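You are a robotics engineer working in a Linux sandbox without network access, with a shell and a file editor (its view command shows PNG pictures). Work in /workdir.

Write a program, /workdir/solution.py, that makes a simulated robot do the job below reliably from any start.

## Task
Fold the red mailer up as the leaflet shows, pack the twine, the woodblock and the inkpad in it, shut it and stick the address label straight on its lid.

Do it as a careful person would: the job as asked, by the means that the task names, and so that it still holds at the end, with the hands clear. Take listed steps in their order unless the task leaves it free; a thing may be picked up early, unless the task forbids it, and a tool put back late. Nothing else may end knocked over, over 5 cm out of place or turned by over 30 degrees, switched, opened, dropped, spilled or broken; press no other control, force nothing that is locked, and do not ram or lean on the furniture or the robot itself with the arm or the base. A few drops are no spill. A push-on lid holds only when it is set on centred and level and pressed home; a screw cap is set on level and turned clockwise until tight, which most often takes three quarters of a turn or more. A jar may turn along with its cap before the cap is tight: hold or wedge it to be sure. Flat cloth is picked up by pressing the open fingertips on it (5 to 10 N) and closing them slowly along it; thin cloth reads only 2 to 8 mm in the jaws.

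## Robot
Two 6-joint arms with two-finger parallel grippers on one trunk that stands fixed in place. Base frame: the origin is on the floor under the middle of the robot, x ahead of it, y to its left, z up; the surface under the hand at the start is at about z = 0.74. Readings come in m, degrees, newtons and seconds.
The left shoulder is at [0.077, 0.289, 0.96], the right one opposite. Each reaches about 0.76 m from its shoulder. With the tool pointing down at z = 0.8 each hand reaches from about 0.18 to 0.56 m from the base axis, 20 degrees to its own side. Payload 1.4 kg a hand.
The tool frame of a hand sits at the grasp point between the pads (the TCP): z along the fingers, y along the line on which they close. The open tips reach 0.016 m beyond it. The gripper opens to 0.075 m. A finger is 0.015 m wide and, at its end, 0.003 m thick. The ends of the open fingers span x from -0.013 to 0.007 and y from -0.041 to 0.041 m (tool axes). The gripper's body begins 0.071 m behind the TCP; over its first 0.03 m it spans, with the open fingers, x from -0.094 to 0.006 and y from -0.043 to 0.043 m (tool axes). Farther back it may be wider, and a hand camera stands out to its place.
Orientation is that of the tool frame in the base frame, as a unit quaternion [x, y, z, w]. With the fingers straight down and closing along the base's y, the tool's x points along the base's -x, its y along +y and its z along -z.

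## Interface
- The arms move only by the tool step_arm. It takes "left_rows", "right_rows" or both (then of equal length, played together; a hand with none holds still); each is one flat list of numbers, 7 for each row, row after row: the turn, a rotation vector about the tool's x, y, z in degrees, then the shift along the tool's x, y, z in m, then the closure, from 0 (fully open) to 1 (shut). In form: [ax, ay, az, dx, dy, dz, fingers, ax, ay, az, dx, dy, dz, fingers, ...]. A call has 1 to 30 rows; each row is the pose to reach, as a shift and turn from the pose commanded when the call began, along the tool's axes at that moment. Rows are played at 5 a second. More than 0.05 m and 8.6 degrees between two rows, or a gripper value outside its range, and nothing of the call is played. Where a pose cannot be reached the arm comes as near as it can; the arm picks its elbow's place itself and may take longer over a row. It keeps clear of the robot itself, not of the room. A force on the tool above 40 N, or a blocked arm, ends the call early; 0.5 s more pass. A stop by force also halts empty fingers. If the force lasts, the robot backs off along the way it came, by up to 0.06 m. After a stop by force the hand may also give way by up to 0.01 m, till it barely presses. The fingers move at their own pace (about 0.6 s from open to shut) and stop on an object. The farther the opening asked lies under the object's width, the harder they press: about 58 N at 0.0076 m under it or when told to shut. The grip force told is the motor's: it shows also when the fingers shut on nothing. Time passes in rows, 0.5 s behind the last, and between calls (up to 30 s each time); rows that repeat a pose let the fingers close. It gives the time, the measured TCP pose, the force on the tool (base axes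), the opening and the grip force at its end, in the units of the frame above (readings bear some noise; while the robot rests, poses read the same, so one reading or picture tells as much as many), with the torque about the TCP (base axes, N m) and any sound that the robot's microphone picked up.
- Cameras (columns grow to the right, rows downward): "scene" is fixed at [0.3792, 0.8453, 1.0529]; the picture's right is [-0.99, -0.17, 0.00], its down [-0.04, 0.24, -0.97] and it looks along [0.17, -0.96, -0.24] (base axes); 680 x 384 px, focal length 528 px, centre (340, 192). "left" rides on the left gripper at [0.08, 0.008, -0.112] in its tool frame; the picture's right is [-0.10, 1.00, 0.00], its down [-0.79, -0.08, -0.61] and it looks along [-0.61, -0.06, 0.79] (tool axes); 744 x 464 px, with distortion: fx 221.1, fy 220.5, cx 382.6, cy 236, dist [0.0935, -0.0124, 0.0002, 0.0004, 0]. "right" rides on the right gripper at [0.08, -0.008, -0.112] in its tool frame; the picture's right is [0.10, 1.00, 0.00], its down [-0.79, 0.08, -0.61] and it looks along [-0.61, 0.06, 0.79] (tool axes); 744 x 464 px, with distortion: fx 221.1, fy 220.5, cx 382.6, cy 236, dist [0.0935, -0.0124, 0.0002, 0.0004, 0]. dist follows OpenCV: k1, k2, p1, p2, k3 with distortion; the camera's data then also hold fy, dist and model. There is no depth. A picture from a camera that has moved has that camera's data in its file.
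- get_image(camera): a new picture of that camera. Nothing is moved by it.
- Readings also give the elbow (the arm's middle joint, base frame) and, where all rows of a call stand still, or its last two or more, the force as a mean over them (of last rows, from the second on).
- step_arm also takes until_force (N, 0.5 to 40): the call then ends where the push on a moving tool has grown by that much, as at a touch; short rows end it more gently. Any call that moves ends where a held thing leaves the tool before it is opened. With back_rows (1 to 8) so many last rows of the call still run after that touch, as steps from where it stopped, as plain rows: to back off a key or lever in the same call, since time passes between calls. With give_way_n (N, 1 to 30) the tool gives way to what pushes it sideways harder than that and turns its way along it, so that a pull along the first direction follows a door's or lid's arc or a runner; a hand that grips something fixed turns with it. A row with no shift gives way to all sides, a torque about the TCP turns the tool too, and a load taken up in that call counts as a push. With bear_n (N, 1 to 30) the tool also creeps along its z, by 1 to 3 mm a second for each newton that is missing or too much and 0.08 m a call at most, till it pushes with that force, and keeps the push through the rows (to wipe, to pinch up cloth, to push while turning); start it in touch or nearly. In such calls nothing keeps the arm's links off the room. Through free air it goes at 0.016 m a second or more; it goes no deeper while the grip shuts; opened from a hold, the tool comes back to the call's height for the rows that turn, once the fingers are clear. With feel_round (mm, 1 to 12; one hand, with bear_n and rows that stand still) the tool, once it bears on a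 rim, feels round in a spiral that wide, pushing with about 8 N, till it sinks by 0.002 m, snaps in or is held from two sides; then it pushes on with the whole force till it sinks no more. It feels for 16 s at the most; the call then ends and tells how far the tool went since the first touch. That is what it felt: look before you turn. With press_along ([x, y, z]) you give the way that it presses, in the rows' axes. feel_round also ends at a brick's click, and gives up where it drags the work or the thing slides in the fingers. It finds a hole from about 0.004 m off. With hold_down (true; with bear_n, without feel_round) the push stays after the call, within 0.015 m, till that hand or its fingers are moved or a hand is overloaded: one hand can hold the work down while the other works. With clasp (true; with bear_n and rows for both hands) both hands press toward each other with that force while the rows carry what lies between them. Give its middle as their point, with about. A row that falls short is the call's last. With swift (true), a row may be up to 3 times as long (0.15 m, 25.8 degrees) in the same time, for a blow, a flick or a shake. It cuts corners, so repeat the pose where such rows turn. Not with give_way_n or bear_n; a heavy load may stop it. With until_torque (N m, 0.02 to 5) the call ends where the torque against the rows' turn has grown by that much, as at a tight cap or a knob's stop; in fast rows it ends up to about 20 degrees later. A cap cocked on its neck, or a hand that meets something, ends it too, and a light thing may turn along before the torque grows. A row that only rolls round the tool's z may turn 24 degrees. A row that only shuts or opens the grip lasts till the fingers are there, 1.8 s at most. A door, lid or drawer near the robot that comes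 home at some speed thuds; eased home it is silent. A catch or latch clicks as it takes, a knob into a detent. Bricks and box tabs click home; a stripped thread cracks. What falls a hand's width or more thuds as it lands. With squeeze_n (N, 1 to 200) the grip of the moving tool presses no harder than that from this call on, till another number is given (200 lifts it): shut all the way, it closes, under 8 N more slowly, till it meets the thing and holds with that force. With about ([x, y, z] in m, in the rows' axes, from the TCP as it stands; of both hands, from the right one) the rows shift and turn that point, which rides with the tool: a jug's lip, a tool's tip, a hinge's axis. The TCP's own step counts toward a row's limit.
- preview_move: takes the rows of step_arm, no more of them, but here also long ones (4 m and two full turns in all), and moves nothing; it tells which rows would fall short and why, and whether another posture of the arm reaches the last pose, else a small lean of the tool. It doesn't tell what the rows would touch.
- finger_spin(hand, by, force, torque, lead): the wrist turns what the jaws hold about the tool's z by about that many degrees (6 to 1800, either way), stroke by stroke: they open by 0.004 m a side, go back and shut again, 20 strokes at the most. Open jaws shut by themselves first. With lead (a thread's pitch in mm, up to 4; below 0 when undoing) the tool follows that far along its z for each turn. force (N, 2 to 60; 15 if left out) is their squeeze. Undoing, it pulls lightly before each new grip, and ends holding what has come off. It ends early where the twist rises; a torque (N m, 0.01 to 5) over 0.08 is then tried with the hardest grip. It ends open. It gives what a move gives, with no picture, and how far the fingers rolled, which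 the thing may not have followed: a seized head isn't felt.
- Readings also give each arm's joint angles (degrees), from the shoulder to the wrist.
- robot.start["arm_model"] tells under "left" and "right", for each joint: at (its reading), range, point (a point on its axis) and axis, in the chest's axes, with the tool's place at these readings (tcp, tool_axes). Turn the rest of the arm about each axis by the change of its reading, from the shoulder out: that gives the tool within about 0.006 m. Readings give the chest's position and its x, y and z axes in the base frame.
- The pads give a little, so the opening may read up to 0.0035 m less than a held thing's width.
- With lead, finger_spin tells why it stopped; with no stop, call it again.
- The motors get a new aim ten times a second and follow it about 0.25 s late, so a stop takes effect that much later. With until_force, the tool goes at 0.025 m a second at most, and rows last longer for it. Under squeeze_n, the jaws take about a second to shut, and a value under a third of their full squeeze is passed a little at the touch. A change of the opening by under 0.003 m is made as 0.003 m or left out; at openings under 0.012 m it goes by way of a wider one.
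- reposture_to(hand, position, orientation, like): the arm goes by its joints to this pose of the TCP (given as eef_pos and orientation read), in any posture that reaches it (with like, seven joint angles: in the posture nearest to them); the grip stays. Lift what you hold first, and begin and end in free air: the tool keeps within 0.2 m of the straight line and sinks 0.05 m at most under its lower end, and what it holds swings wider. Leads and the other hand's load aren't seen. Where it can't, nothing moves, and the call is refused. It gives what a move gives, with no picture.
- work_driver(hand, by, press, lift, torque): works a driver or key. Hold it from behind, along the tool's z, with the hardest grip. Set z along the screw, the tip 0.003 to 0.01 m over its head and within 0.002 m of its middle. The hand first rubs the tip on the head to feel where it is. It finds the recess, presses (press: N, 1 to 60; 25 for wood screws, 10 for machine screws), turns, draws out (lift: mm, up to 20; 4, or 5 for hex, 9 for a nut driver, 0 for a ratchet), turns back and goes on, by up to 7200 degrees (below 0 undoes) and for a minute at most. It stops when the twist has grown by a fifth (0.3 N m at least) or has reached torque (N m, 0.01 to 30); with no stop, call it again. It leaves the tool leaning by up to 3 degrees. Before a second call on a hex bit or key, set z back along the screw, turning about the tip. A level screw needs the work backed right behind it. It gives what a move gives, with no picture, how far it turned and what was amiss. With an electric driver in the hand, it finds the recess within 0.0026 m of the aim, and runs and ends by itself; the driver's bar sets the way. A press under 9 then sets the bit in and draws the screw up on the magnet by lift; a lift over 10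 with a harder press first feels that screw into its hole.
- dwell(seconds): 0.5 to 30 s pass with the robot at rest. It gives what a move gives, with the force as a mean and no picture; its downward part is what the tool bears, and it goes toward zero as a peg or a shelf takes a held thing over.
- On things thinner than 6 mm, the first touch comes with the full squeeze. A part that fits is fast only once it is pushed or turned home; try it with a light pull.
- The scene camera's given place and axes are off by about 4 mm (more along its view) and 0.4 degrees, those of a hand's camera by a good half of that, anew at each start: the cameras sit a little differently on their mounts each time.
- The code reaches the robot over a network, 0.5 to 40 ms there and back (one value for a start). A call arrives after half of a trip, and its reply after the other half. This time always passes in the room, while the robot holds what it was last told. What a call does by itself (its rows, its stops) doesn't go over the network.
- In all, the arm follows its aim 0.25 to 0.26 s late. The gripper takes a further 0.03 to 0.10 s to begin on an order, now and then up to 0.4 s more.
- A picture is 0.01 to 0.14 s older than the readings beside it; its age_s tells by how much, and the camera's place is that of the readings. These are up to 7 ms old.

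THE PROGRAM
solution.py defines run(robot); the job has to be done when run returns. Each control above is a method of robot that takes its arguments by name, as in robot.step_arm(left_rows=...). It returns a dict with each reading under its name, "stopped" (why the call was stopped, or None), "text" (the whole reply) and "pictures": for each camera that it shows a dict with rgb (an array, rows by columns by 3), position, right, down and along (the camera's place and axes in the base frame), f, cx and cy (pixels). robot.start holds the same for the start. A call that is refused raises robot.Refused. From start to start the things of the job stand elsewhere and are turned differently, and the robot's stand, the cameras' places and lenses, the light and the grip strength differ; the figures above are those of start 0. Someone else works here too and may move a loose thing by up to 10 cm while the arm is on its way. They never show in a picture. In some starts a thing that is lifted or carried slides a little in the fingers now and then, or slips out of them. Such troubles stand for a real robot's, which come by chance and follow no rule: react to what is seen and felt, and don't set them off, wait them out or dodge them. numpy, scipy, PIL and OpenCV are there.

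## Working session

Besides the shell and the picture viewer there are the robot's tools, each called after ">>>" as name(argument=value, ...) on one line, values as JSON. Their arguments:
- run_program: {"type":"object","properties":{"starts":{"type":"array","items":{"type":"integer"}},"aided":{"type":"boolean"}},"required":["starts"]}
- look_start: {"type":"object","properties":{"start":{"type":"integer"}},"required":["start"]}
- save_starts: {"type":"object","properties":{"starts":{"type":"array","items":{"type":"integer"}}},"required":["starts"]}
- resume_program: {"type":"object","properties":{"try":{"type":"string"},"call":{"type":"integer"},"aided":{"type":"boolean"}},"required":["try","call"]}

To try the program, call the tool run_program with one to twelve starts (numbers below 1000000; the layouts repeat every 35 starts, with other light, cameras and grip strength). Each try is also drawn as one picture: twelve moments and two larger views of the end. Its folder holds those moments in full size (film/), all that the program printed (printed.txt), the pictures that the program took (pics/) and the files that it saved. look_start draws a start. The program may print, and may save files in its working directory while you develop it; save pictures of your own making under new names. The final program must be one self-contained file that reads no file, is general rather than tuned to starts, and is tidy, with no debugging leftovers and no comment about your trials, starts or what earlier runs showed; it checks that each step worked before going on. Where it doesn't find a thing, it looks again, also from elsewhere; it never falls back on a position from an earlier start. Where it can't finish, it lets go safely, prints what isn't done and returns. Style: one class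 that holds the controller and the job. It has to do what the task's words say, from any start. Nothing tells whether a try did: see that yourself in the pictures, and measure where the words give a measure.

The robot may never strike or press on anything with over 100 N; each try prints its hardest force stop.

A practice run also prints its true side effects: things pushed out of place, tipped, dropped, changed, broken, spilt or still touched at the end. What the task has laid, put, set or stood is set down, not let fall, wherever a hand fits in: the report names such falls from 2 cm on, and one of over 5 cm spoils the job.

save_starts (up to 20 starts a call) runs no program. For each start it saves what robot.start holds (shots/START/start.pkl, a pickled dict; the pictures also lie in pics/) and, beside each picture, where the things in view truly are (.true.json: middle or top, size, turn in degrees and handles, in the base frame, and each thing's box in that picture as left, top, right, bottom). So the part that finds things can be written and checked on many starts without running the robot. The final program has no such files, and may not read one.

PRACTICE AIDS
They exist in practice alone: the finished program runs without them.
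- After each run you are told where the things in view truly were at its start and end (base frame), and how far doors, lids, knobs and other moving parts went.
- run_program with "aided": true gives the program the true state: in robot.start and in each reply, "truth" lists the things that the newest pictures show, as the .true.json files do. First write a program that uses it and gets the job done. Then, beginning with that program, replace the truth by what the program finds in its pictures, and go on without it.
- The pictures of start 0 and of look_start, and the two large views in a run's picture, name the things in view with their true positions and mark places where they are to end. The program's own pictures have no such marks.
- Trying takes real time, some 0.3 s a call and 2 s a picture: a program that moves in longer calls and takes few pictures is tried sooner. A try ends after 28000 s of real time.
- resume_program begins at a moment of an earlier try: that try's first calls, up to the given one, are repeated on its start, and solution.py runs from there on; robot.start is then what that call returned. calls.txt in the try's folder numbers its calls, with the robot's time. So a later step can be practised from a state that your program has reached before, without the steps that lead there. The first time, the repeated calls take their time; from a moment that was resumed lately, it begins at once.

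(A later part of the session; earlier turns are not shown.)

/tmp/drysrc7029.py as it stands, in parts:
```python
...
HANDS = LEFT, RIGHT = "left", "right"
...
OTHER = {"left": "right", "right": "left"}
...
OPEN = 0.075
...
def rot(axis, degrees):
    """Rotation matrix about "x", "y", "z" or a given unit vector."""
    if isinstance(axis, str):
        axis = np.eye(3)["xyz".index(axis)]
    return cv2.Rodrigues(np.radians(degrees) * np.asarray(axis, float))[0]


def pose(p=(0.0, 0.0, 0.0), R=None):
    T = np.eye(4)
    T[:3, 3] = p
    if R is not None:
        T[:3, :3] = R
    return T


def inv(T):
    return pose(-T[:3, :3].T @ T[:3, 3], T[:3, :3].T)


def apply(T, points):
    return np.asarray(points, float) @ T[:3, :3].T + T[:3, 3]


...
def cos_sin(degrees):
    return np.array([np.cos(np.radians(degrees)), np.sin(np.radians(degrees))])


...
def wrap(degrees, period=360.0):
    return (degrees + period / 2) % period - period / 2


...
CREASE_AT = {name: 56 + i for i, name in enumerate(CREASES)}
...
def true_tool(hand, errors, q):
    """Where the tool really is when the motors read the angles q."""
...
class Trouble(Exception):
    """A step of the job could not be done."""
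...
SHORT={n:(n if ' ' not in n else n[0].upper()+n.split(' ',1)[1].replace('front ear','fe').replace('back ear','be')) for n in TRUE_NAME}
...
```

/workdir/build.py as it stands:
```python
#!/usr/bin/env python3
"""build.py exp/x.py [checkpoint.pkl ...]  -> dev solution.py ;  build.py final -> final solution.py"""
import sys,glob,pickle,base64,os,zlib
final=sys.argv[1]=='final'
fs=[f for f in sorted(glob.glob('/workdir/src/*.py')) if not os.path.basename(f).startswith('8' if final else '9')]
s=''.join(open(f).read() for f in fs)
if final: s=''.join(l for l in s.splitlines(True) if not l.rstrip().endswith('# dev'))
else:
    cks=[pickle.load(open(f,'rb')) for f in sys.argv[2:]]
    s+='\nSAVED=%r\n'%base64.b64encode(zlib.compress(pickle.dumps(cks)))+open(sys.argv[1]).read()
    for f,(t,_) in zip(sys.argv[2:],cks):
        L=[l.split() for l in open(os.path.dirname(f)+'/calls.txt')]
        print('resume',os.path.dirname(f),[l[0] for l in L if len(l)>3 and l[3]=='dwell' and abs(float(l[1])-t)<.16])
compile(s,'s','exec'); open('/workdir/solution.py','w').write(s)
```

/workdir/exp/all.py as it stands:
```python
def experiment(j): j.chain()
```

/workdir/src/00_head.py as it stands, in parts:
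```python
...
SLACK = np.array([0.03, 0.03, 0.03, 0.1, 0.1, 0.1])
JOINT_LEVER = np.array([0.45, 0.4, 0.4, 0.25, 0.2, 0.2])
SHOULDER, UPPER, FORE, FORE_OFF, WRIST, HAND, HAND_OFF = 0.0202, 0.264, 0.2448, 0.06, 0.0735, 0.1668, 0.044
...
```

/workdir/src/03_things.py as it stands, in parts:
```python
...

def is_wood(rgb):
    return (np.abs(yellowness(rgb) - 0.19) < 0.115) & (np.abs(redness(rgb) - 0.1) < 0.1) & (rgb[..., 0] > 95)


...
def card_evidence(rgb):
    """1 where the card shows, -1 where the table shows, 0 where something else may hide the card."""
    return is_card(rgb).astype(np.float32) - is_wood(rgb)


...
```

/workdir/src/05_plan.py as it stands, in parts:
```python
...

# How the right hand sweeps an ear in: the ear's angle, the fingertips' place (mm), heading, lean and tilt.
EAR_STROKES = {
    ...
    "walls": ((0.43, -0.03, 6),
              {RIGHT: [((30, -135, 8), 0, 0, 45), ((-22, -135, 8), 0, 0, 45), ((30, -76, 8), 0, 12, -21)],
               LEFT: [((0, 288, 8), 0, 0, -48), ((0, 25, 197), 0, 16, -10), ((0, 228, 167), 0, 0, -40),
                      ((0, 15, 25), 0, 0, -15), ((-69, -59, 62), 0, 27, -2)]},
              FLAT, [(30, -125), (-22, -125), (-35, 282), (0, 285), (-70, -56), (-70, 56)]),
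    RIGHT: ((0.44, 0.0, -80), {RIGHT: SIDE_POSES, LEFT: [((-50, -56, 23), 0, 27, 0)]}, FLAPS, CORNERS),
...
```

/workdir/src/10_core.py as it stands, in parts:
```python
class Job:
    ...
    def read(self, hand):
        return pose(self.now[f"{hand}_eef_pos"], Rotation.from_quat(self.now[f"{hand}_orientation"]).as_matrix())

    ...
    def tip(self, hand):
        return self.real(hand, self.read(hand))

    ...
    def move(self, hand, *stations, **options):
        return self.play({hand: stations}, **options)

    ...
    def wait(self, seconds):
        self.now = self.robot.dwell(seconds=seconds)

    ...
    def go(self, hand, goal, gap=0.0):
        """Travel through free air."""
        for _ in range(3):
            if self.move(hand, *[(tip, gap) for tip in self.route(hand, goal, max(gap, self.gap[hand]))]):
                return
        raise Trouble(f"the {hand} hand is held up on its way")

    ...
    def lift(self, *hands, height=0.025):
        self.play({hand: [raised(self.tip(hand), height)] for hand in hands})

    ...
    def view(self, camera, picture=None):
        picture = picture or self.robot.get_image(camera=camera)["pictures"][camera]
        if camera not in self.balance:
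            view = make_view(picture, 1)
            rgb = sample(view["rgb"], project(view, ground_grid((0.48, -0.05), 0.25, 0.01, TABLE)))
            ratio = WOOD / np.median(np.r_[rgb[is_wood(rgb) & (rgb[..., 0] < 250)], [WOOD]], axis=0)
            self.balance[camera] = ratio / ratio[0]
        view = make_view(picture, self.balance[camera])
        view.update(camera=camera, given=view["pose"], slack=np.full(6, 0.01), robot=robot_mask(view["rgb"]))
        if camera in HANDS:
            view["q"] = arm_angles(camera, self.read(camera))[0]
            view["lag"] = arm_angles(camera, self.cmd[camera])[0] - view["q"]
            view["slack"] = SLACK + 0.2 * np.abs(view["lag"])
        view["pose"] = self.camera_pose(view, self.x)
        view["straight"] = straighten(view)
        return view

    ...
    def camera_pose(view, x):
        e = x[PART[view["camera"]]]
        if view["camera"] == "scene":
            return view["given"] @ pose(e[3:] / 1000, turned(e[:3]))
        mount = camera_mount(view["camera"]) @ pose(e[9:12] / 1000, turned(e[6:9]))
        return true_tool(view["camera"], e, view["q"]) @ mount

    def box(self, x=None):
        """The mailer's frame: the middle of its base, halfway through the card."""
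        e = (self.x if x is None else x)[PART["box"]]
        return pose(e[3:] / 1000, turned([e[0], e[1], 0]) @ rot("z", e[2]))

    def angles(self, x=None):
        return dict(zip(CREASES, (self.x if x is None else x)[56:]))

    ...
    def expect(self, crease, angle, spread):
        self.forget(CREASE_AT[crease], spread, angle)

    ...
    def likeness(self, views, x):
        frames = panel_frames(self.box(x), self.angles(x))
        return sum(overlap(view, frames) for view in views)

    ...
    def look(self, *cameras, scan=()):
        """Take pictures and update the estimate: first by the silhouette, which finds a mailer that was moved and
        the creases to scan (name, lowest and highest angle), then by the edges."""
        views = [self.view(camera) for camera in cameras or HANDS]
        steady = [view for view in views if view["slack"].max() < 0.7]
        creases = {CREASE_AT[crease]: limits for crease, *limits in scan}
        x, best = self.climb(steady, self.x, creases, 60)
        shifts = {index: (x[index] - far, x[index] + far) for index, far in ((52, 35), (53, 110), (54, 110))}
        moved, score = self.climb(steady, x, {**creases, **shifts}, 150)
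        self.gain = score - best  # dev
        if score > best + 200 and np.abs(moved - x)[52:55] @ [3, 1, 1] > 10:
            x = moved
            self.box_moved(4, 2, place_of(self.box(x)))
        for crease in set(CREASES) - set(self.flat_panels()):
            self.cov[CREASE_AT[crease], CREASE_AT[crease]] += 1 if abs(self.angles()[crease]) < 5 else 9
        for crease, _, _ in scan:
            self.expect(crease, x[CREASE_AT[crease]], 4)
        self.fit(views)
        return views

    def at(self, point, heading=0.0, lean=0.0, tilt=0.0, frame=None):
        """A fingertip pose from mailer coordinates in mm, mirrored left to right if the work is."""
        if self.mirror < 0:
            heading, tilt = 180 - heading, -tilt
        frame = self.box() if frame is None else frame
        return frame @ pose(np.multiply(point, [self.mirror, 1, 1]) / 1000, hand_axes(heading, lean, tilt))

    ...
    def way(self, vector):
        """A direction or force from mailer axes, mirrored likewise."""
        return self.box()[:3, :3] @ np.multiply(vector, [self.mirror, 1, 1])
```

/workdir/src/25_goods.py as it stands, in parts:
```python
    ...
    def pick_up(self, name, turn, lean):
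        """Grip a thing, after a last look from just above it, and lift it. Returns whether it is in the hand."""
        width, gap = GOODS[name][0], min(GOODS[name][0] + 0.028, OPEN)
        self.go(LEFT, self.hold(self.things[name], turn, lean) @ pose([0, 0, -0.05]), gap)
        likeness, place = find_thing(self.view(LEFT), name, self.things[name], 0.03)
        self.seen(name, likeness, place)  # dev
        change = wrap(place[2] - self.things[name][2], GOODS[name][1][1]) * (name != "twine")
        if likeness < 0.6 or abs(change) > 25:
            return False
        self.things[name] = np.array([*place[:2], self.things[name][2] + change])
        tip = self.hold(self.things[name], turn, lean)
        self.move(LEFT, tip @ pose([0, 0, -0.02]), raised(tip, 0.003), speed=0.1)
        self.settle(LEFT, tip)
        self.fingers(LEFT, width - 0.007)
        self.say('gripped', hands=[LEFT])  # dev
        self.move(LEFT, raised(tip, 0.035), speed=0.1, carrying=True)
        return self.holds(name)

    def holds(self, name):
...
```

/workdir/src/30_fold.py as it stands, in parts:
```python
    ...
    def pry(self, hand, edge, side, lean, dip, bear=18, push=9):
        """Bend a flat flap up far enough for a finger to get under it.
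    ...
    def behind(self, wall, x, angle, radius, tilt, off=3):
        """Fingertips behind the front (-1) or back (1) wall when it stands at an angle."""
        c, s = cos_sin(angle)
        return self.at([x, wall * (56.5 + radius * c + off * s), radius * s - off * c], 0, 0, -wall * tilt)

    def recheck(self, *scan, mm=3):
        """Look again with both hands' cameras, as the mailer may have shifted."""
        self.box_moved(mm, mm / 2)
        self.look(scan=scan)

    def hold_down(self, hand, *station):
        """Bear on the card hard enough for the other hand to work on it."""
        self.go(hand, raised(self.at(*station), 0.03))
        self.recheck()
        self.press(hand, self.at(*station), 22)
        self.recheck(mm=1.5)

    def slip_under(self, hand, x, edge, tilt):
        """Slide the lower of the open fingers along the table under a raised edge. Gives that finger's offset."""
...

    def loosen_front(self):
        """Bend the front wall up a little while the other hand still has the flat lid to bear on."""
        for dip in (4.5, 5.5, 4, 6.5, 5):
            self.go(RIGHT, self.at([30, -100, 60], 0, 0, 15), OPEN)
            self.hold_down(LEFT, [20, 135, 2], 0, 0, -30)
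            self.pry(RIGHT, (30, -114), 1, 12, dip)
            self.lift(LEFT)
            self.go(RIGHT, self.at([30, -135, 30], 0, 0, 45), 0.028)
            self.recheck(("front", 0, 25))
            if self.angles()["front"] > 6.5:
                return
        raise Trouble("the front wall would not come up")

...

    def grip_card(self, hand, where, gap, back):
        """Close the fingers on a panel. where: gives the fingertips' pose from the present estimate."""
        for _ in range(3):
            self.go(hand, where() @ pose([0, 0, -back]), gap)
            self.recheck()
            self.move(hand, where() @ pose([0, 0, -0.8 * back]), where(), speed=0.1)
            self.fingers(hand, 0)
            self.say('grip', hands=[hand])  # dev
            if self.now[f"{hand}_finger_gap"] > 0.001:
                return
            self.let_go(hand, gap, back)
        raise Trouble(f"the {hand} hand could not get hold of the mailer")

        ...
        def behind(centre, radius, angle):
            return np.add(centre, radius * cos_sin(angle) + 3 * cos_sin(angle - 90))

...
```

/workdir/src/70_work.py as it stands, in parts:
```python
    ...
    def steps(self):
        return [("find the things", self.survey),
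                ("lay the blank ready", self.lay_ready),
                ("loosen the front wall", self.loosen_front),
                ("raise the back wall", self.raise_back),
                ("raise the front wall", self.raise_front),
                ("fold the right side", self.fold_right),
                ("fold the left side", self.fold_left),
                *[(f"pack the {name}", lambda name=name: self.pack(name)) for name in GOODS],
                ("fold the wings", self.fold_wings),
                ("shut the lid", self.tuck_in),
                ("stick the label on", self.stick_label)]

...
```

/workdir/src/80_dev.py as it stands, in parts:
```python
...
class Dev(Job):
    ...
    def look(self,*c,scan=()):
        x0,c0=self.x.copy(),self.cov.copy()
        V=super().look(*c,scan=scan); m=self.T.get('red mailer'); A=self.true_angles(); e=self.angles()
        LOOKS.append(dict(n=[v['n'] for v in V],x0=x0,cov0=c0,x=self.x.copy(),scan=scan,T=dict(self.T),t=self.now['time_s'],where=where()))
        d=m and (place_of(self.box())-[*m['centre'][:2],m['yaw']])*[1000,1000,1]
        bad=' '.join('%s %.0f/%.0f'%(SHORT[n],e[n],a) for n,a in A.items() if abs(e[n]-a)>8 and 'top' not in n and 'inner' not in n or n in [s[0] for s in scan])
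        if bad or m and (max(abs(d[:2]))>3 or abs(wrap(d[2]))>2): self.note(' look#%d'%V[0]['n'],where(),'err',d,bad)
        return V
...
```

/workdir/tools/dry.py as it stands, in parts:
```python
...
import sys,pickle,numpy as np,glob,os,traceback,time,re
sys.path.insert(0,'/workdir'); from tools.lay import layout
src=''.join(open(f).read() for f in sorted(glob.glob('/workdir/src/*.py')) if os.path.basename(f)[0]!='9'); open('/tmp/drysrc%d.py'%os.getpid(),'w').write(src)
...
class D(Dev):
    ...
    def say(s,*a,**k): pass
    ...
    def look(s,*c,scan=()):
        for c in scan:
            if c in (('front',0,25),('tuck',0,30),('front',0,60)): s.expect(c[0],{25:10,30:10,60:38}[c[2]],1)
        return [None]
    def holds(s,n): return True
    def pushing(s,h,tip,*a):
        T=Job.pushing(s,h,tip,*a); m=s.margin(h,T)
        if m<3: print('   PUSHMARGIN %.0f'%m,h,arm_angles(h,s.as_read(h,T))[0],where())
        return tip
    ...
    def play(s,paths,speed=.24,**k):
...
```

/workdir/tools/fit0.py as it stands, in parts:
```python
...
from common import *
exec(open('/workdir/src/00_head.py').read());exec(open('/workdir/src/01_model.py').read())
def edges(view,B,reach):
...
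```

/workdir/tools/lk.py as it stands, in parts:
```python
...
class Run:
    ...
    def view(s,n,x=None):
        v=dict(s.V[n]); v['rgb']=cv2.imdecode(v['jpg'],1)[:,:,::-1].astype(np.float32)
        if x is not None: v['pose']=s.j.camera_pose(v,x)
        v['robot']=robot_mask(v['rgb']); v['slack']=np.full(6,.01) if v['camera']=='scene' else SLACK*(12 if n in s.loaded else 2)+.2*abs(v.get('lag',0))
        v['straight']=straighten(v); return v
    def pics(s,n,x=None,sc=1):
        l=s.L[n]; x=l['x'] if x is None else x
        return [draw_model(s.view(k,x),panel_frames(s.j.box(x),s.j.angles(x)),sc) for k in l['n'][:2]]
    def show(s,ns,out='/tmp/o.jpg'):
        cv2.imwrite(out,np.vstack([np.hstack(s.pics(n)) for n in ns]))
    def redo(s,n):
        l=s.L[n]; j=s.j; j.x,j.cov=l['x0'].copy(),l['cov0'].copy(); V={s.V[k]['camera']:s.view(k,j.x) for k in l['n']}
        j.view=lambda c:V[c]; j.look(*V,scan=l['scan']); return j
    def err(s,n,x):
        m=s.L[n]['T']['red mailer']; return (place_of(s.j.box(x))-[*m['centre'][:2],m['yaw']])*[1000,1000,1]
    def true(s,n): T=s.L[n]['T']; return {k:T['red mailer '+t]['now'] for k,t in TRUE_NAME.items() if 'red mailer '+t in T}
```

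```bash
cd /workdir && python3 - <<'EOF'
p='src/10_core.py'; s=open(p).read()
s=s.replace('''        if score > best + 200 and np.abs(moved - x)[52:55] @ [3, 1, 1] > 10:
''','''        if 10 < np.abs(moved - x)[52:55] @ [3, 1, 1] < (score - best - 100) / 12:
''')
open(p,'w').write(s)
import sys; sys.path.insert(0,'/workdir')
from tools.lk import *
R=Run('052_start3'); j=R.redo(76); a=np.hstack(R.pics(76,j.x))
V=[R.view(k,j.x) for k in R.L[76]['n']]
for ang in range(0,60,5):
    x=j.x.copy(); x[CREASE_AT['front']]=ang; print(ang,[round(j.likeness([v],x)) for v in V],end=' ')
R=Run('052_start18'); j=R.redo(61); cv2.imwrite('/tmp/o.jpg',np.vstack([a,np.hstack(R.pics(61,j.x))]))
EOF
```

```text
0 [20136, 8679] 5 [20356, 8983] 10 [20468, 9044] 15 [20326, 9048] 20 [20111, 9047] 25 [19954, 9044] 30 [19815, 9048] 35 [19701, 8849] 40 [19616, 8604] 45 [19562, 8375] 50 [19523, 8152] 55 [19519, 7920] 
```

View /tmp/o.jpg

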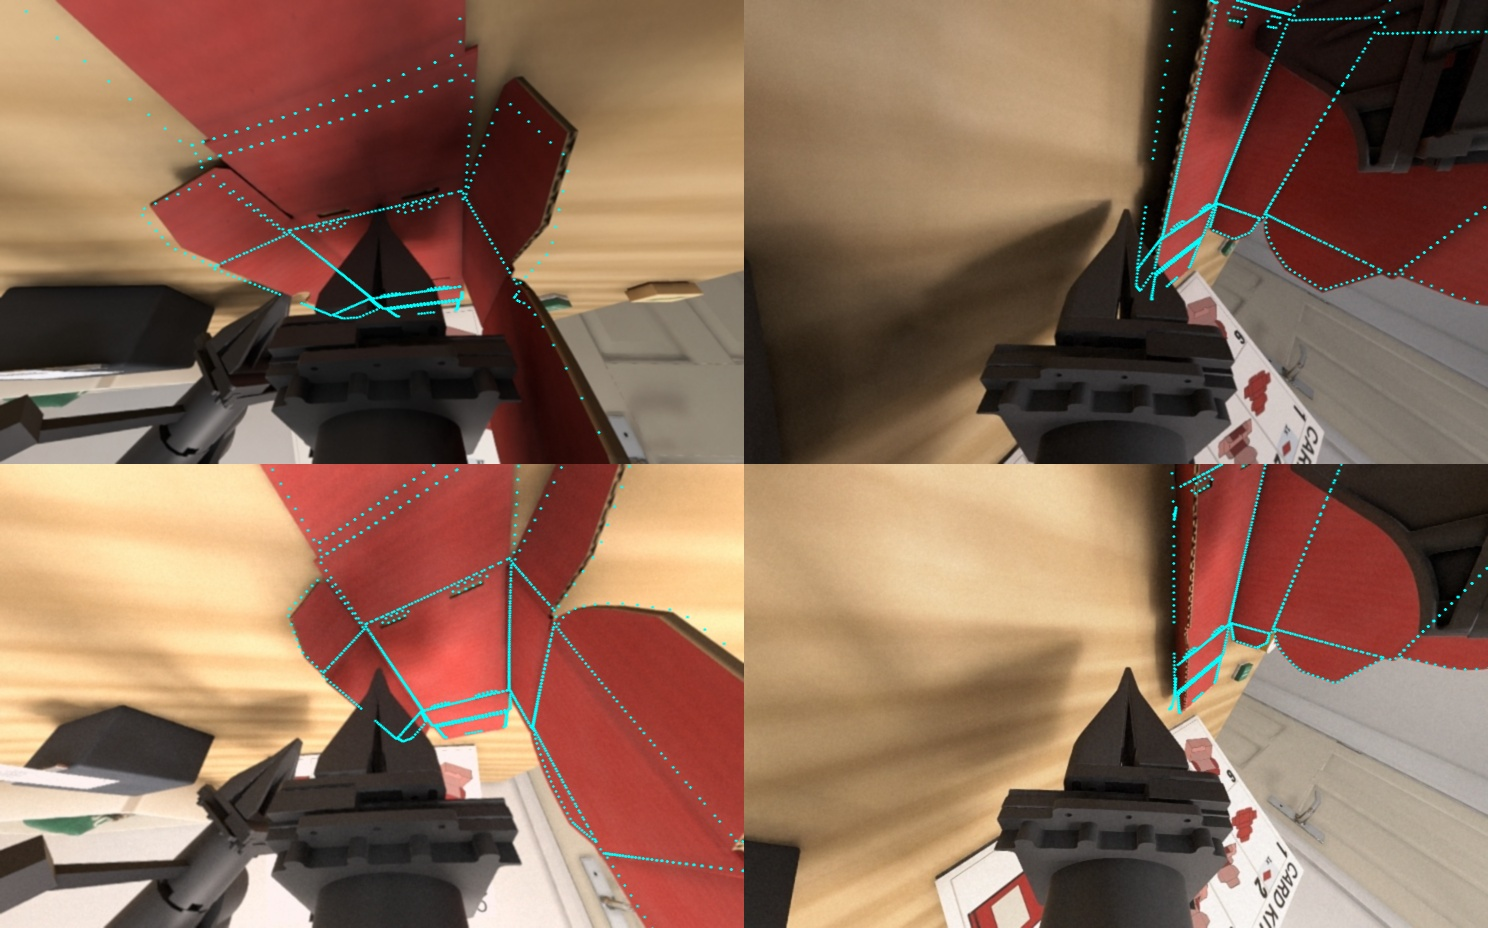

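```bash
cd /workdir && cat > tools/ev.py <<'EOF'
"""ev.py runs... : redo all looks, print bad ones"""
import sys; sys.path.insert(0,'/workdir')
from tools.lk import *
cv2.setNumThreads(1)
E=[];S=[];L=[]
for pat in sys.argv[1:]:
  for d in sorted(glob.glob('/workdir/runs/'+pat)):
    R=Run(os.path.basename(d)); out=[]
    for n,l in R.L.items():
        if 'red mailer' not in l['T']: continue
        j=R.redo(n); A=R.true(n); e=R.err(n,j.x); e[2]=wrap(e[2]); E.append(e)
        a={c:j.angles()[c]-A[c] for c in A if 'top' not in c and 'inner' not in c}; S+=[a[c[0]] for c in l['scan'] if c[0] in a]
        for k,f in zip(l['n'],j.fitted[0].reshape(-1,6)):
            if 'lag' in R.V[k]: L.append((R.V[k]['lag'],f))
        bad=' '.join('%s %.0f/%.0f'%(SHORT[c[0]],j.angles()[c[0]],A[c[0]]) for c in l['scan'] if abs(a.get(c[0],0))>3)
        if bad or abs(e[:2]).max()>8 or abs(e[2])>2: out.append('%d:%s %s'%(n,e,bad))
    print(os.path.basename(d),' | '.join(out))
print('rms',np.sqrt((np.array(E)**2).mean(0)).round(2).tolist(),'angles',np.sqrt(np.mean(np.square(S))).round(1),np.median(np.abs(S)).round(1))
L=np.array(L); print('flex',[round(float((L[:,0,k]@L[:,1,k])/(L[:,0,k]@L[:,0,k])),3) for k in range(6)],'maxlag',abs(L[:,0]).max(0).round(1).tolist())
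EOF
sed -i "s/SLACK\*(12 if n in s.loaded else 2)+.2\*abs(v.get('lag',0))/SLACK+.2*abs(v['lag'])/" tools/lk.py
python3 tools/ev.py '052_start18' '052_start3'
python3 - <<'EOF'
p='/workdir/src/03_things.py'; s=open(p).read()
s=s.replace('def is_wood(rgb):','def is_wood(rgb, darkest=95):').replace("< 0.1) & (rgb[..., 0] > 95)","< 0.1) & (rgb[..., 0] > darkest)")
s=s.replace("astype(np.float32) - is_wood(rgb)","astype(np.float32) - is_wood(rgb, 25)")
open(p,'w').write(s)
EOF
python3 tools/ev.py '052_start18' '052_start3'
```

```text
052_start18 61:[-4 3 -0] front 40/53
052_start3 50:[1 -7 -2] back 42/38 | 52:[-1 -7 -0] back 69/65 | 76:[-2 -5 -1] front 15/30
rms [2.47, 4.08, 0.51] angles 5.1 0.4
flex [0.005, -0.144, -0.042, 0.005, -0.077, -0.095] maxlag [0.8, 1.5, 1.7, 2.8, 11.3, 4.3]
052_start18 61:[-4 2 -0] front 41/53
052_start3 50:[1 -7 -2] back 42/38 | 52:[-1 -7 -0] back 69/65 | 76:[1 -3 -1] front 18/30
rms [2.44, 4.06, 0.49] angles 4.2 0.4
flex [-0.001, -0.156, -0.037, 0.009, -0.077, -0.087] maxlag [0.8, 1.5, 1.7, 2.8, 11.3, 4.3]
```

```bash
cd /workdir && python3 - <<'EOF'
p='/workdir/src/10_core.py'; s=open(p).read()
s=s.replace('return true_tool(view["camera"], e, view["q"]) @ mount','return true_tool(view["camera"], e, view["q"] - FLEX * view["lag"]) @ mount')
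s=s.replace('view["slack"] = SLACK + 0.2 * np.abs(view["lag"])','view["slack"] = SLACK + 0.1 * np.abs(view["lag"])')
s=s.replace('view["slack"].max() < 0.7]','view["slack"].max() < 0.45] or views')
open(p,'w').write(s)
p='/workdir/src/00_head.py'; s=open(p).read()
s=s.replace('JOINT_LEVER =','FLEX = 0.12\nJOINT_LEVER =')
open(p,'w').write(s)
EOF
sed -i "s/SLACK+.2\*abs/SLACK+.1*abs/" tools/lk.py; python3 tools/ev.py '052_start18' '052_start3'
```

```text
052_start18 61:[-4 3 -0] front 48/53
052_start3 50:[1 -4 -1] back 41/38 | 52:[-1 -7 -0] back 70/65 | 76:[0 -5 -0] front 18/30
rms [2.38, 4.0, 0.46] angles 3.5 0.3
flex [0.031, -0.069, -0.02, 0.032, 0.02, 0.016] maxlag [0.8, 1.5, 1.7, 2.8, 11.3, 4.3]
```

```bash
cd /workdir && python3 - <<'EOF'
import sys; sys.path.insert(0,'/workdir')
from tools.lk import *
R=Run('052_start3'); v=R.view(77); print(v['rgb'][100,380:480:10]); print(v['rgb'][[380,300,60,130],[380,350,650,640]])
o=[]
for k in (76,77,58,59,37,51):
    v=R.view(k); e=v['straight'][0]; im=np.dstack([e[0],(e[0]+e[1])/2,e[1]])*127+128; o.append(cv2.resize(im,(480,330)))
cv2.imwrite('/tmp/o.jpg',np.vstack([np.hstack(o[:3]),np.hstack(o[3:])]))
EOF
```

```text
[[168 138 102]
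 [158 128 94]
 [82 64 44]
 [37 27 17]
 [19 12 4]
 [15 7 4]
 [13 6 0]
 [135 65 57]
 [131 48 42]
 [106 35 31]]
[[58 56 57]
 [42 37 33]
 [28 17 15]
 [6 2 0]][ WARN:0@0.634] global loadsave.cpp:1063 imwrite_ Unsupported depth image for selected encoder is fallbacked to CV_8U.
```

View /tmp/o.jpg

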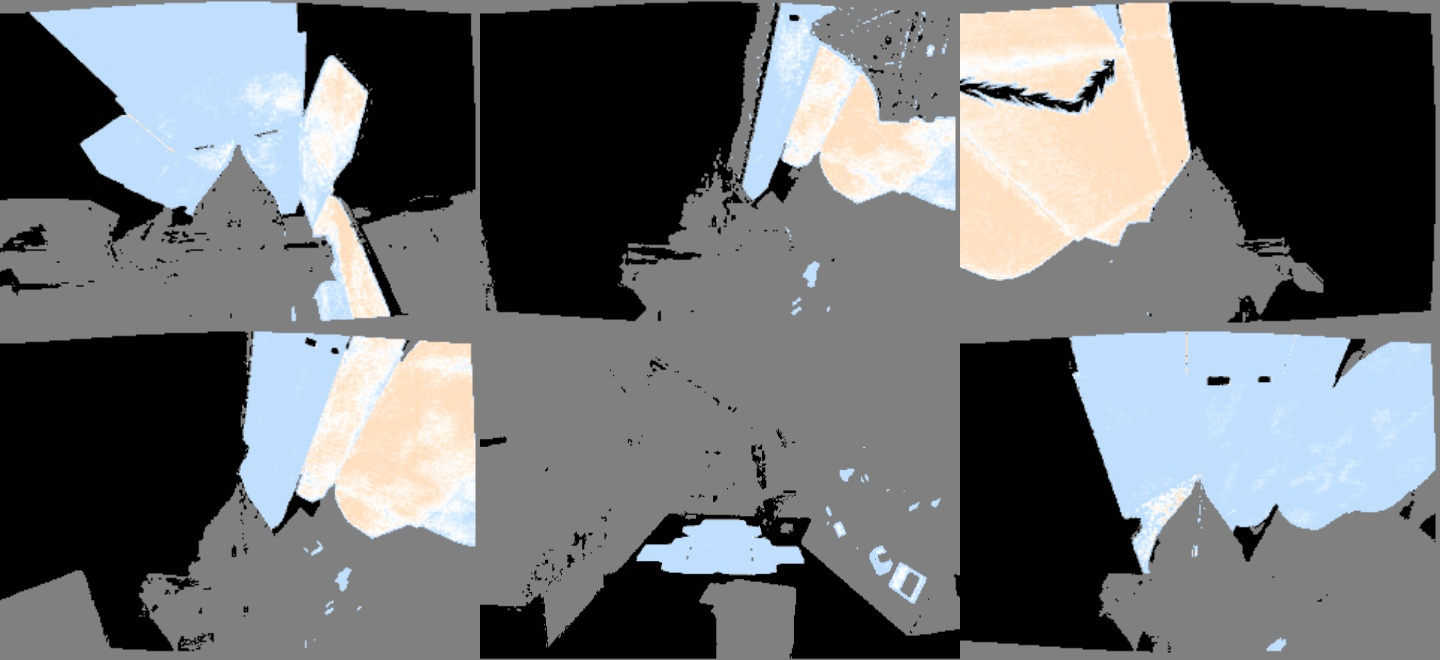

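```bash
cd /workdir && python3 - <<'EOF'
p='/workdir/src/03_things.py'; s=open(p).read()
s=s.replace("astype(np.float32) - is_wood(rgb, 25)","astype(np.float32) - np.maximum(is_wood(rgb, 25), (rgb[..., 1] > 120) * np.float32(0.3))")
s=s.replace("-1 where the table shows, 0 where something else may hide the card","-1 where the table shows, about 0 where something else may hide the card")
open(p,'w').write(s)
p='/workdir/src/30_fold.py'; s=open(p).read()
a=s.index('    def loosen_front(self):'); b=s.index('    def grip_card(self')
new='''    def wall_stroke(self, wall, angles):
        """Stations for the hand that pushes the front (-1) or back (1) wall through some angles."""
        return [self.pushing(LEFT if wall > 0 else RIGHT,
                             self.behind(wall, 22, angle, 46, np.interp(angle, (80, 150), (44, 36))),
                             np.interp(angle, (50, 140, 160), (2, 9, 16)) * self.way([0, *cos_sin(90 + wall * angle)]))
                for angle in angles]

    def push_wall(self, hand, wall):
        """Push a wall that is partly up past square, while the other hand bears on the base, and stay behind it."""
        self.move(hand, (self.at([22, 104 * wall, 12], 0, 0, -44 * wall), 0), self.at([22, 84 * wall, 15], 0, 0, -44 * wall),
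                  *self.wall_stroke(wall, (85, 108, 130)), None, None, speed=0.09)
        self.say('held', hands=HANDS)  # dev
        self.move(hand, self.behind(wall, 22, 100, 47, 42), self.behind(wall, 22, 35, 55, 44), speed=0.12)
        self.lift(OTHER[hand])
        name = "back" if wall > 0 else "front"
        self.expect(name, 70, 4)
        self.recheck((name, 10, 95), mm=5)

    def raise_front(self):
        """Pry the front wall off the table, get a finger under it and fold it up."""
        for dip in PRY_DIPS:
            if self.angles()["front"] < 6.5:
                self.go(RIGHT, self.at([30, -100, 60], 0, 0, 15), OPEN)
                self.hold_down(LEFT, [20, 135, 2], 0, 0, -30)
                self.pry(RIGHT, (30, -114), 1, 12, dip)
                self.lift(LEFT)
            self.go(RIGHT, self.at([22, -132, 30], 0, 0, 45), 0.028)
            self.recheck(("front", 0, 40))
            if self.angles()["front"] < 6.5:
                continue
            self.hold_down(LEFT, [22, 25, 2], 0, 0, -25)
            lower = self.slip_under(RIGHT, 22, -114, 45)
            self.move(RIGHT, *[self.pushing(RIGHT, self.behind(-1, 22, angle, 43, 45, 2) @ lower,
                                            self.way([0, *(2 + angle / 16) * cos_sin(90 - angle)]))
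                               for angle in (22, 45, 60, 78)], None, None, speed=0.07)
            self.say('lifted', hands=[RIGHT])  # dev
            self.move(RIGHT, self.behind(-1, 22, 45, 53, 45) @ lower, self.at([22, -128, 20], 0, 0, 45) @ lower,
                      (self.at([22, -128, 14], 0, 0, 44), 0), speed=0.1)
            self.expect("front", 30, 4)
            self.recheck(("front", 0, 60))
            if self.angles()["front"] > 16:
                self.push_wall(RIGHT, -1)
                if self.angles()["front"] > 50:
                    return
            else:
                self.expect("front", 6, 2)
                self.lift(LEFT)
        raise Trouble("the front wall would not come up")

    def lift_lid(self):
        """Take the lid by its loosened tuck flap and draw it upright, and the back wall with it."""
        lower = self.slip_under(LEFT, 0, 274, 48)
        self.move(LEFT, self.behind(1, 0, 10, 201, 48) @ lower, self.behind(1, 0, 22, 199, 48) @ lower, speed=0.1)
        self.move(LEFT, (self.behind(1, 0, 23, 199, 48), 0), None, None, speed=0.04)
        self.say('grip', hands=[LEFT])  # dev
        if self.now["left_finger_gap"] < 0.001:
            return
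        radius = np.linalg.norm(1000 * apply(inv(self.box()), self.tip(LEFT)[:3, 3]) - [0, 56.5, 0])
        self.move(LEFT, *[self.pushing(LEFT, self.behind(1, 0, angle, radius, tilt) @ pose(R=rot("y", (45 - angle) / 3.5)),
                                       self.way([0, *4 * cos_sin(angle)]))
                          for angle, tilt in ((45, 40), (65, 28), (85, 18), (98, 10))], None, None, speed=0.1)
        self.say('up', hands=HANDS)  # dev
        self.move(LEFT, self.tip(LEFT), (None, 0.04), None, self.behind(1, 0, 70, radius, 30),
                  self.behind(1, 0, 45, radius + 40, 40), speed=0.12)
        for crease, angle in (("back", 44), ("lid", 3), ("tuck", 0)):
            self.expect(crease, angle, 4)
        self.recheck(("back", 5, 65), ("lid", -5, 30))

    def raise_back(self):
        for dip in PRY_DIPS:
            if self.angles()["back"] < 8:
                self.go(LEFT, self.at([0, 245, 60]), OPEN)
            self.hold_down(RIGHT, [10, -14, 2], 0, 0, 16)
            if self.angles()["back"] < 8:
                if self.angles()["tuck"] < 12:
                    self.pry(LEFT, (-35, 275), -1, 0, dip)
                self.go(LEFT, self.at([0, 286, 36], 0, 0, -48), 0.028)
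                self.recheck(("tuck", 0, 30))
                if self.angles()["tuck"] > 6:
                    self.lift_lid()
            if self.angles()["back"] < 8:
                self.lift(RIGHT)
                continue
            self.move(LEFT, (self.behind(1, 22, np.clip(self.angles()["back"] - 20, 3, 25), 225, 45), 0))
            self.push_wall(LEFT, 1)
            if self.angles()["back"] > 50:
                return
        raise Trouble("the back wall would not come up")

    def square_walls(self):
        """Push both walls toward each other, far past square, so that they spring back to square."""
        walls = {"back": (LEFT, 1), "front": (RIGHT, -1)}
        most = dict.fromkeys(walls, 155)
        for _ in range(4):
            self.go(RIGHT, self.behind(-1, 22, 40, 60, 44))
            self.recheck()
            self.play({hand: [self.behind(wall, 22, self.angles()[name] - 12, 46, 44)] for name, (hand, wall) in walls.items()})
            self.play({hand: self.wall_stroke(wall, (85, 105, 125, 140, most[name])) for name, (hand, wall) in walls.items()},
                      speed=0.05)
            self.wait(4)
            self.say('held', hands=HANDS)  # dev
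            self.play({hand: [self.behind(wall, 22, *station) for station in ((135, 47, 36), (105, 50, 40), (50, 80, 44))]
                       for hand, wall in walls.values()}, speed=0.1)
            for name in walls:
                self.expect(name, 88, 4)
                for side in HANDS:
                    self.expect(f"{side} {name} ear", -15, 8)
            self.expect("lid", -15, 5)
            self.recheck(("back", 40, 105), ("front", 40, 105), ("lid", -35, 25), mm=5)
            if min(self.angles()[name] for name in walls) > 86:
                return
            for name in walls:
                most[name] += np.clip(1.5 * (89 - self.angles()[name]), -5, 7)
        if min(self.angles()[name] for name in walls) < 80:
            raise Trouble("the walls would not stay up")

'''
open(p,'w').write(s[:a]+new+s[b:])
p='/workdir/src/05_plan.py'; s=open(p).read()
s=s.replace("# How the right hand sweeps","# How far, try after try, the finger that pries at an edge is rolled down onto the table (degrees).\nPRY_DIPS = (4.5, 5.5, 4, 6.5, 5, 6)\n\n# How the right hand sweeps")
s=s.replace("((-22, -135, 8), 0, 0, 45), ((30, -76, 8), 0, 12, -21)]","((22, -135, 8), 0, 0, 45), ((30, -76, 8), 0, 12, -21)]").replace("((0, 15, 25), 0, 0, -15)","((22, 15, 20), 0, 0, -36)").replace("(-22, -125), ","")
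open(p,'w').write(s)
p='/workdir/src/70_work.py'; s=open(p).read()
s=s.replace('''                ("loosen the front wall", self.loosen_front),
                ("raise the back wall", self.raise_back),
                ("raise the front wall", self.raise_front),
''','''                ("raise the front wall", self.raise_front),
                ("raise the back wall", self.raise_back),
                ("square both walls", self.square_walls),
''')
open(p,'w').write(s)
p='/workdir/src/25_goods.py'; s=open(p).read()
s=s.replace('''speed=0.1, carrying=True)
        return self.holds(name)''','''speed=0.1, carrying=True)
        self.say('lifted', hands=[LEFT])  # dev
        return self.holds(name)''')
open(p,'w').write(s)
p='/workdir/tools/dry.py'; s=open(p).read()
s=s.replace("if c in (('front',0,25),('tuck',0,30),('front',0,60)): s.expect(c[0],{25:10,30:10,60:38}[c[2]],1)","if c in (('front',0,40),('tuck',0,30)): s.expect(c[0],10,1)")
open(p,'w').write(s)
EOF
V=1 python3 tools/dry.py 1 6 25 3 2>&1 | cut -c1-200 | grep -v "site\|aside"
```

```text
## layout 25
== done 1 lay the blank ready cpu 7 sim 70
== done 2 raise the front wall cpu 1 sim 104
   CLOSE[137] l {'lid': -30, 'tuck': -31, 'left wing': -10, 'right wing': -22} m41 push_wall<raise_back<<
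   CLOSE[142] l {'lid': -29, 'tuck': -29, 'left wing': -7, 'right wing': -22} m46 push_wall<raise_back<<
== done 3 raise the back wall cpu 1 sim 144
   CLOSE[147] l {'lid': -33, 'tuck': -24, 'left wing': -10, 'right wing': -22} m47 square_walls<<module>
   CLOSE[154] l {'lid': -30, 'tuck': -28, 'left wing': -10, 'right wing': -22} m46 square_walls<<module>
== done 4 square both walls cpu 1 sim 155
   CLOSE[169] l {'lid': -31, 'tuck': -22, 'left wing': -31} m48 shift<fold_side<fold_r
== done 5 fold the right side cpu 6 sim 221
[276] seated {'right': True, 'left': True}
== done 6 fold the left side cpu 2 sim 283
## layout 3
   CLOSE[72] r {'arm': -10} m39 slide<lay_ready<<modul
== done 1 lay the blank ready cpu 7 sim 81
== done 2 raise the front wall cpu 1 sim 115
   CLOSE[147] l {'lid': -30, 'tuck': -31, 'left wing': -10, 'right wing': -22} m43 push_wall<raise_back<<
   CLOSE[152] l {'lid': -29, 'tuck': -29, 'left wing': -7, 'right wing': -22} m47 push_wall<raise_back<<
== done 3 raise the back wall cpu 1 sim 154
   CLOSE[157] l {'lid': -33, 'tuck': -24, 'left wing': -10, 'right wing': -22} m48 square_walls<<module>
   CLOSE[164] l {'lid': -30, 'tuck': -28, 'left wing': -10, 'right wing': -22} m47 square_walls<<module>
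== done 4 square both walls cpu 1 sim 166
   CLOSE[179] l {'lid': -31, 'tuck': -27, 'left wing': -22} m45 shift<fold_side<fold_r
== done 5 fold the right side cpu 6 sim 231
[286] seated {'right': True, 'left': True}
== done 6 fold the left side cpu 2 sim 293
```

```bash
cd /workdir && sed -i 's/max(abs(d\[:2\]))>3 or/max(abs(d[:2]))>7 or/' src/80_dev.py && python3 build.py exp/all.py
```

```text
(no output)
```

>>> run_program(starts=[25,18,3], aided=true)

```text
start 25: the program ran to its end; ended at 456 s after 291 calls; force stops 0; side effects: kit box front is still touched; picture: runs/053_start25/film.png
truly, at the start (base frame, m): red mailer middle [0.436, 0.001, 0.741], turned -109.0 degrees; twine middle [0.38, 0.253, 0.749], turned -106.0 degrees; red mailer inside top [0.44, 0.0, 0.743], turned -109.0 degrees; woodblock middle [0.511, 0.273, 0.749], turned 9.0 degrees; inkpad middle [0.488, 0.34, 0.749], turned -96.0 degrees; address label middle [0.412, -0.366, 0.815], turned -74.0 degrees; red mailer right front ear middle [0.322, -0.076, 0.741], turned to -0.0 degrees (shut 90.0, open 0.0); red mailer right outer wall middle [0.399, -0.111, 0.741], turned to -0.0 degrees (shut 90.0, open 0.0); red mailer right wall top middle [0.389, -0.141, 0.741], turned to 0.0 degrees (shut 90.0, open 0.0); red mailer front wall middle [0.355, 0.028, 0.741], turned to 0.0 degrees (shut 90.0, open 0.0); red mailer right inner wall middle [0.379, -0.171, 0.741], turned to 0.0 degrees (shut 90.0, open 0.0); red mailer right back ear middle [0.481, -0.13, 0.741], turned to 0.0 degrees (shut 90.0, open 0.0); red mailer back wall middle [0.517, -0.026, 0.741], turned to -0.0 degrees (shut 90.0, open 0.0); red mailer left front ear middle [0.391, 0.132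, 0.741], turned to -0.0 degrees (shut 90.0, open 0.0); red mailer left outer wall middle [0.474, 0.112, 0.741], turned to -0.0 degrees (shut 90.0, open 0.0); red mailer right lid wing middle [0.567, -0.146, 0.741], turned to 0.0 degrees (shut 90.0, open 0.0)
truly, at the end (base frame, m): red mailer middle [0.431, 0.089, 0.742], turned -79.0 degrees; twine middle [0.336, 0.363, 0.749], turned -22.0 degrees; red mailer inside top [0.435, 0.089, 0.743], turned -79.0 degrees; inkpad middle [0.488, 0.34, 0.749], turned -96.0 degrees; address label middle [0.412, -0.366, 0.815], turned -74.0 degrees; red mailer left front ear middle [0.351, 0.185, 0.769], turned to -12.3 degrees (shut 90.0, open 0.0); red mailer front wall middle [0.376, 0.078, 0.77], turned to 90.2 degrees (shut 90.0, open 0.0); red mailer left outer wall middle [0.41, 0.204, 0.742], turned to 0.8 degrees (shut 90.0, open 0.0); red mailer left wall top middle [0.404, 0.236, 0.742], turned to 0.2 degrees (shut 90.0, open 0.0); red mailer right front ear middle [0.39, -0.03, 0.769], turned to -12.3 degrees (shut 90.0, open 0.0); red mailer right wall top middle [0.459, -0.059, 0.742], turned to 0.1 degrees (shut 90.0, open 0.0); red mailer right inner wall middle [0.464, -0.09, 0.742], turned to -0.0 degrees (shut 90.0, open 0.0); red mailer right outer wall middle [0.453, -0.027, 0.742], turned to 0.1 degrees (shut 90.0, open 0.0); red mailer back wall middle [0.493, 0.1, 0.77], turned to 77.3 degrees (shut 90.0, open 0.0); red mailer right lid wing middle [0.546, 0.01, 0.846], turned to 0.0 degrees (shut 90.0, open 0.0); red mailer left back ear middle [0.484, 0.207, 0.766], turned to -27.4 degrees (shut 90.0, open 0.0)
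truly, parts that move: red mailer right front ear turns from 90 (shut) to 0 (open) degrees: -0 at the start, -32 to 0.2 on the way, -12.3 at the end; red mailer right outer wall turns from 90 (shut) to 0 (open) degrees: -0 at the start, -0 to 0.5 on the way, 0.1 at the end; red mailer right wall top turns from 90 (shut) to 0 (open) degrees: 0 at the start, 0 to 0.2 on the way, 0.1 at the end; red mailer front wall turns from 90 (shut) to 0 (open) degrees: 0 at the start, 0 to 149.9 on the way, 90.2 at the end; red mailer right inner wall turns from 90 (shut) to 0 (open) degrees: 0 at the start, 0 to 0 on the way, -0 at the end; red mailer right back ear turns from 90 (shut) to 0 (open) degrees: 0 at the start, -61.4 to 0.1 on the way, -27.7 at the end; red mailer back wall turns from 90 (shut) to 0 (open) degrees: -0 at the start, -0.2 to 157.8 on the way, 77.3 at the end; red mailer left front ear turns from 90 (shut) to 0 (open) degrees: -0 at the start, -12.4 to 0.1 on the way, -12.3 at the end

start 18: the program ran to its end; ended at 406 s after 261 calls; force stops 1, the hardest at 48 N; side effects: kit box right side is still touched; kit box right inner is still touched; picture: runs/053_start18/film.png
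truly, at the start (base frame, m): red mailer middle [0.412, -0.105, 0.741], turned -5.0 degrees; twine middle [0.256, 0.166, 0.749], turned -22.0 degrees; red mailer inside top [0.412, -0.101, 0.743], turned -5.0 degrees; woodblock middle [0.309, 0.249, 0.749], turned 77.0 degrees; inkpad middle [0.532, 0.226, 0.749], turned -88.0 degrees; address label middle [0.517, -0.427, 0.815], turned -65.0 degrees; red mailer left lid wing middle [0.328, 0.073, 0.741], turned to 0.0 degrees (shut 90.0, open 0.0); red mailer left front ear middle [0.296, -0.18, 0.741], turned to -0.0 degrees (shut 90.0, open 0.0); red mailer front wall middle [0.405, -0.19, 0.741], turned to 0.0 degrees (shut 90.0, open 0.0); red mailer lid middle [0.425, 0.064, 0.741], turned to -0.0 degrees (shut 90.0, open 0.0); red mailer left back ear middle [0.309, -0.012, 0.741], turned to 0.0 degrees (shut 90.0, open 0.0); red mailer left outer wall middle [0.295, -0.095, 0.741], turned to -0.0 degrees (shut 90.0, open 0.0); red mailer tuck flap middle [0.432, 0.144, 0.741], turned to -0.0 degrees (shut 90.0, open 0.0); red mailer left wall top middle [0.262, -0.093, 0.741], turned to 0.0 degrees (shut 90.0, open 0.0); red mailer left inner wall middle [0.231, -0.09, 0.741], turned to 0.0 degrees (shut 90.0, open 0.0); red mailer back wall middle [0.419, -0.019, 0.741], turned to -0.0 degrees (shut 90.0, open 0.0)
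truly, at the end (base frame, m): red mailer middle [0.462, -0.016, 0.752], turned -101.0 degrees; twine middle [0.494, 0.295, 0.749], turned 3.0 degrees; red mailer inside top [0.466, -0.017, 0.754], turned -101.0 degrees; woodblock middle [0.309, 0.249, 0.749], turned 77.0 degrees; inkpad middle [0.554, 0.231, 0.749], turned -90.0 degrees; address label middle [0.517, -0.427, 0.815], turned -65.0 degrees; red mailer right wall top middle [0.445, -0.106, 0.801], turned to 57.9 degrees (shut 90.0, open 0.0); red mailer right inner wall middle [0.446, -0.1, 0.775], turned to 121.5 degrees (shut 90.0, open 0.0); red mailer right outer wall middle [0.445, -0.105, 0.77], turned to 90.5 degrees (shut 90.0, open 0.0); red mailer right front ear middle [0.414, -0.096, 0.769], turned to 89.9 degrees (shut 90.0, open 0.0); red mailer right back ear middle [0.481, -0.109, 0.773], turned to 90.0 degrees (shut 90.0, open 0.0); red mailer left front ear middle [0.419, 0.099, 0.793], turned to -13.6 degrees (shut 90.0, open 0.0); red mailer front wall middle [0.405, -0.009, 0.781], turned to 89.3 degrees (shut 90.0, open 0.0); red mailer left wall top middle [0.489, 0.13, 0.772], turned to 0.3 degrees (shut 90.0, open 0.0); red mailer back wall middle [0.521, -0.031, 0.781], turned to 81.3 degrees (shut 90.0, open 0.0); red mailer left outer wall middle [0.483, 0.099, 0.767], turned to 0.9 degrees (shut 90.0, open 0.0)
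truly, parts that move: red mailer left lid wing turns from 90 (shut) to 0 (open) degrees: 0 at the start, 0 to 0.2 on the way, 0.2 at the end; red mailer left front ear turns from 90 (shut) to 0 (open) degrees: -0 at the start, -33.6 to -0 on the way, -13.6 at the end; red mailer front wall turns from 90 (shut) to 0 (open) degrees: 0 at the start, 0 to 150.3 on the way, 89.3 at the end; red mailer lid turns from 90 (shut) to 0 (open) degrees: -0 at the start, -35.8 to 11.1 on the way, -14.2 at the end; red mailer left back ear turns from 90 (shut) to 0 (open) degrees: 0 at the start, -40.3 to 0.1 on the way, -15.5 at the end; red mailer left outer wall turns from 90 (shut) to 0 (open) degrees: -0 at the start, -0 to 6.9 on the way, 0.9 at the end; red mailer tuck flap turns from 90 (shut) to 0 (open) degrees: -0 at the start, -17.5 to 25.7 on the way, 0.4 at the end; red mailer left wall top turns from 90 (shut) to 0 (open) degrees: 0 at the start, 0 to 0.3 on the way, 0.3 at the end

start 3: the program ran to its end; ended at 457 s after 271 calls; force stops 1, the hardest at 41 N; side effects: kit box right side is still touched; kit box right inner is still touched; picture: runs/053_start3/film.png
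truly, at the start (base frame, m): red mailer middle [0.359, -0.118, 0.741], turned -93.0 degrees; twine middle [0.274, 0.153, 0.749], turned -117.0 degrees; red mailer inside top [0.363, -0.118, 0.743], turned -93.0 degrees; woodblock middle [0.401, 0.207, 0.749], turned 101.0 degrees; inkpad middle [0.562, 0.115, 0.749], turned 58.0 degrees; address label middle [0.489, -0.397, 0.815], turned -98.0 degrees; red mailer right outer wall middle [0.352, -0.235, 0.741], turned to -0.0 degrees (shut 90.0, open 0.0); red mailer back wall middle [0.444, -0.122, 0.741], turned to -0.0 degrees (shut 90.0, open 0.0); red mailer right wall top middle [0.35, -0.267, 0.741], turned to 0.0 degrees (shut 90.0, open 0.0); red mailer front wall middle [0.274, -0.113, 0.741], turned to 0.0 degrees (shut 90.0, open 0.0); red mailer right back ear middle [0.437, -0.232, 0.741], turned to 0.0 degrees (shut 90.0, open 0.0); red mailer right front ear middle [0.269, -0.223, 0.741], turned to -0.0 degrees (shut 90.0, open 0.0); red mailer right inner wall middle [0.349, -0.299, 0.741], turned to 0.0 degrees (shut 90.0, open 0.0); red mailer left outer wall middle [0.365, 0.0, 0.741], turned to -0.0 degrees (shut 90.0, open 0.0); red mailer lid middle [0.528, -0.127, 0.741], turned to -0.0 degrees (shut 90.0, open 0.0); red mailer right lid wing middle [0.523, -0.225, 0.741], turned to 0.0 degrees (shut 90.0, open 0.0)
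truly, at the end (base frame, m): red mailer middle [0.46, -0.023, 0.747], turned -102.0 degrees; twine middle [0.278, 0.239, 0.749], turned 87.0 degrees; red mailer inside top [0.464, -0.024, 0.748], turned -102.0 degrees; woodblock middle [0.554, 0.256, 0.749], turned -89.0 degrees; inkpad middle [0.608, 0.156, 0.749], turned 60.0 degrees; address label middle [0.489, -0.397, 0.815], turned -98.0 degrees; red mailer right inner wall middle [0.443, -0.105, 0.774], turned to 119.3 degrees (shut 90.0, open 0.0); red mailer right wall top middle [0.443, -0.109, 0.801], turned to 60.2 degrees (shut 90.0, open 0.0); red mailer right outer wall middle [0.442, -0.111, 0.77], turned to 90.4 degrees (shut 90.0, open 0.0); red mailer right front ear middle [0.412, -0.101, 0.769], turned to 89.9 degrees (shut 90.0, open 0.0); red mailer right back ear middle [0.478, -0.115, 0.772], turned to 90.0 degrees (shut 90.0, open 0.0); red mailer front wall middle [0.405, -0.013, 0.775], turned to 90.1 degrees (shut 90.0, open 0.0); red mailer left front ear middle [0.422, 0.095, 0.781], turned to -10.6 degrees (shut 90.0, open 0.0); red mailer back wall middle [0.519, -0.037, 0.775], turned to 81.9 degrees (shut 90.0, open 0.0); red mailer right lid wing middle [0.525, -0.143, 0.849], turned to 0.1 degrees (shut 90.0, open 0.0); red mailer left wall top middle [0.49, 0.124, 0.754], turned to 0.3 degrees (shut 90.0, open 0.0)
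truly, parts that move: red mailer right outer wall turns from 90 (shut) to 0 (open) degrees: -0 at the start, -0 to 90.5 on the way, 90.4 at the end; red mailer back wall turns from 90 (shut) to 0 (open) degrees: -0 at the start, -0.2 to 152.4 on the way, 81.9 at the end; red mailer right wall top turns from 90 (shut) to 0 (open) degrees: 0 at the start, 0 to 64.5 on the way, 60.2 at the end; red mailer front wall turns from 90 (shut) to 0 (open) degrees: 0 at the start, 0 to 151.3 on the way, 90.1 at the end; red mailer right back ear turns from 90 (shut) to 0 (open) degrees: 0 at the start, -42.9 to 163.1 on the way, 90 at the end; red mailer right front ear turns from 90 (shut) to 0 (open) degrees: -0 at the start, -37.4 to 163.2 on the way, 89.9 at the end; red mailer right inner wall turns from 90 (shut) to 0 (open) degrees: 0 at the start, 0 to 124.5 on the way, 119.3 at the end; red mailer left outer wall turns from 90 (shut) to 0 (open) degrees: -0 at the start, -1.9 to 7 on the way, -1.6 at the end
```

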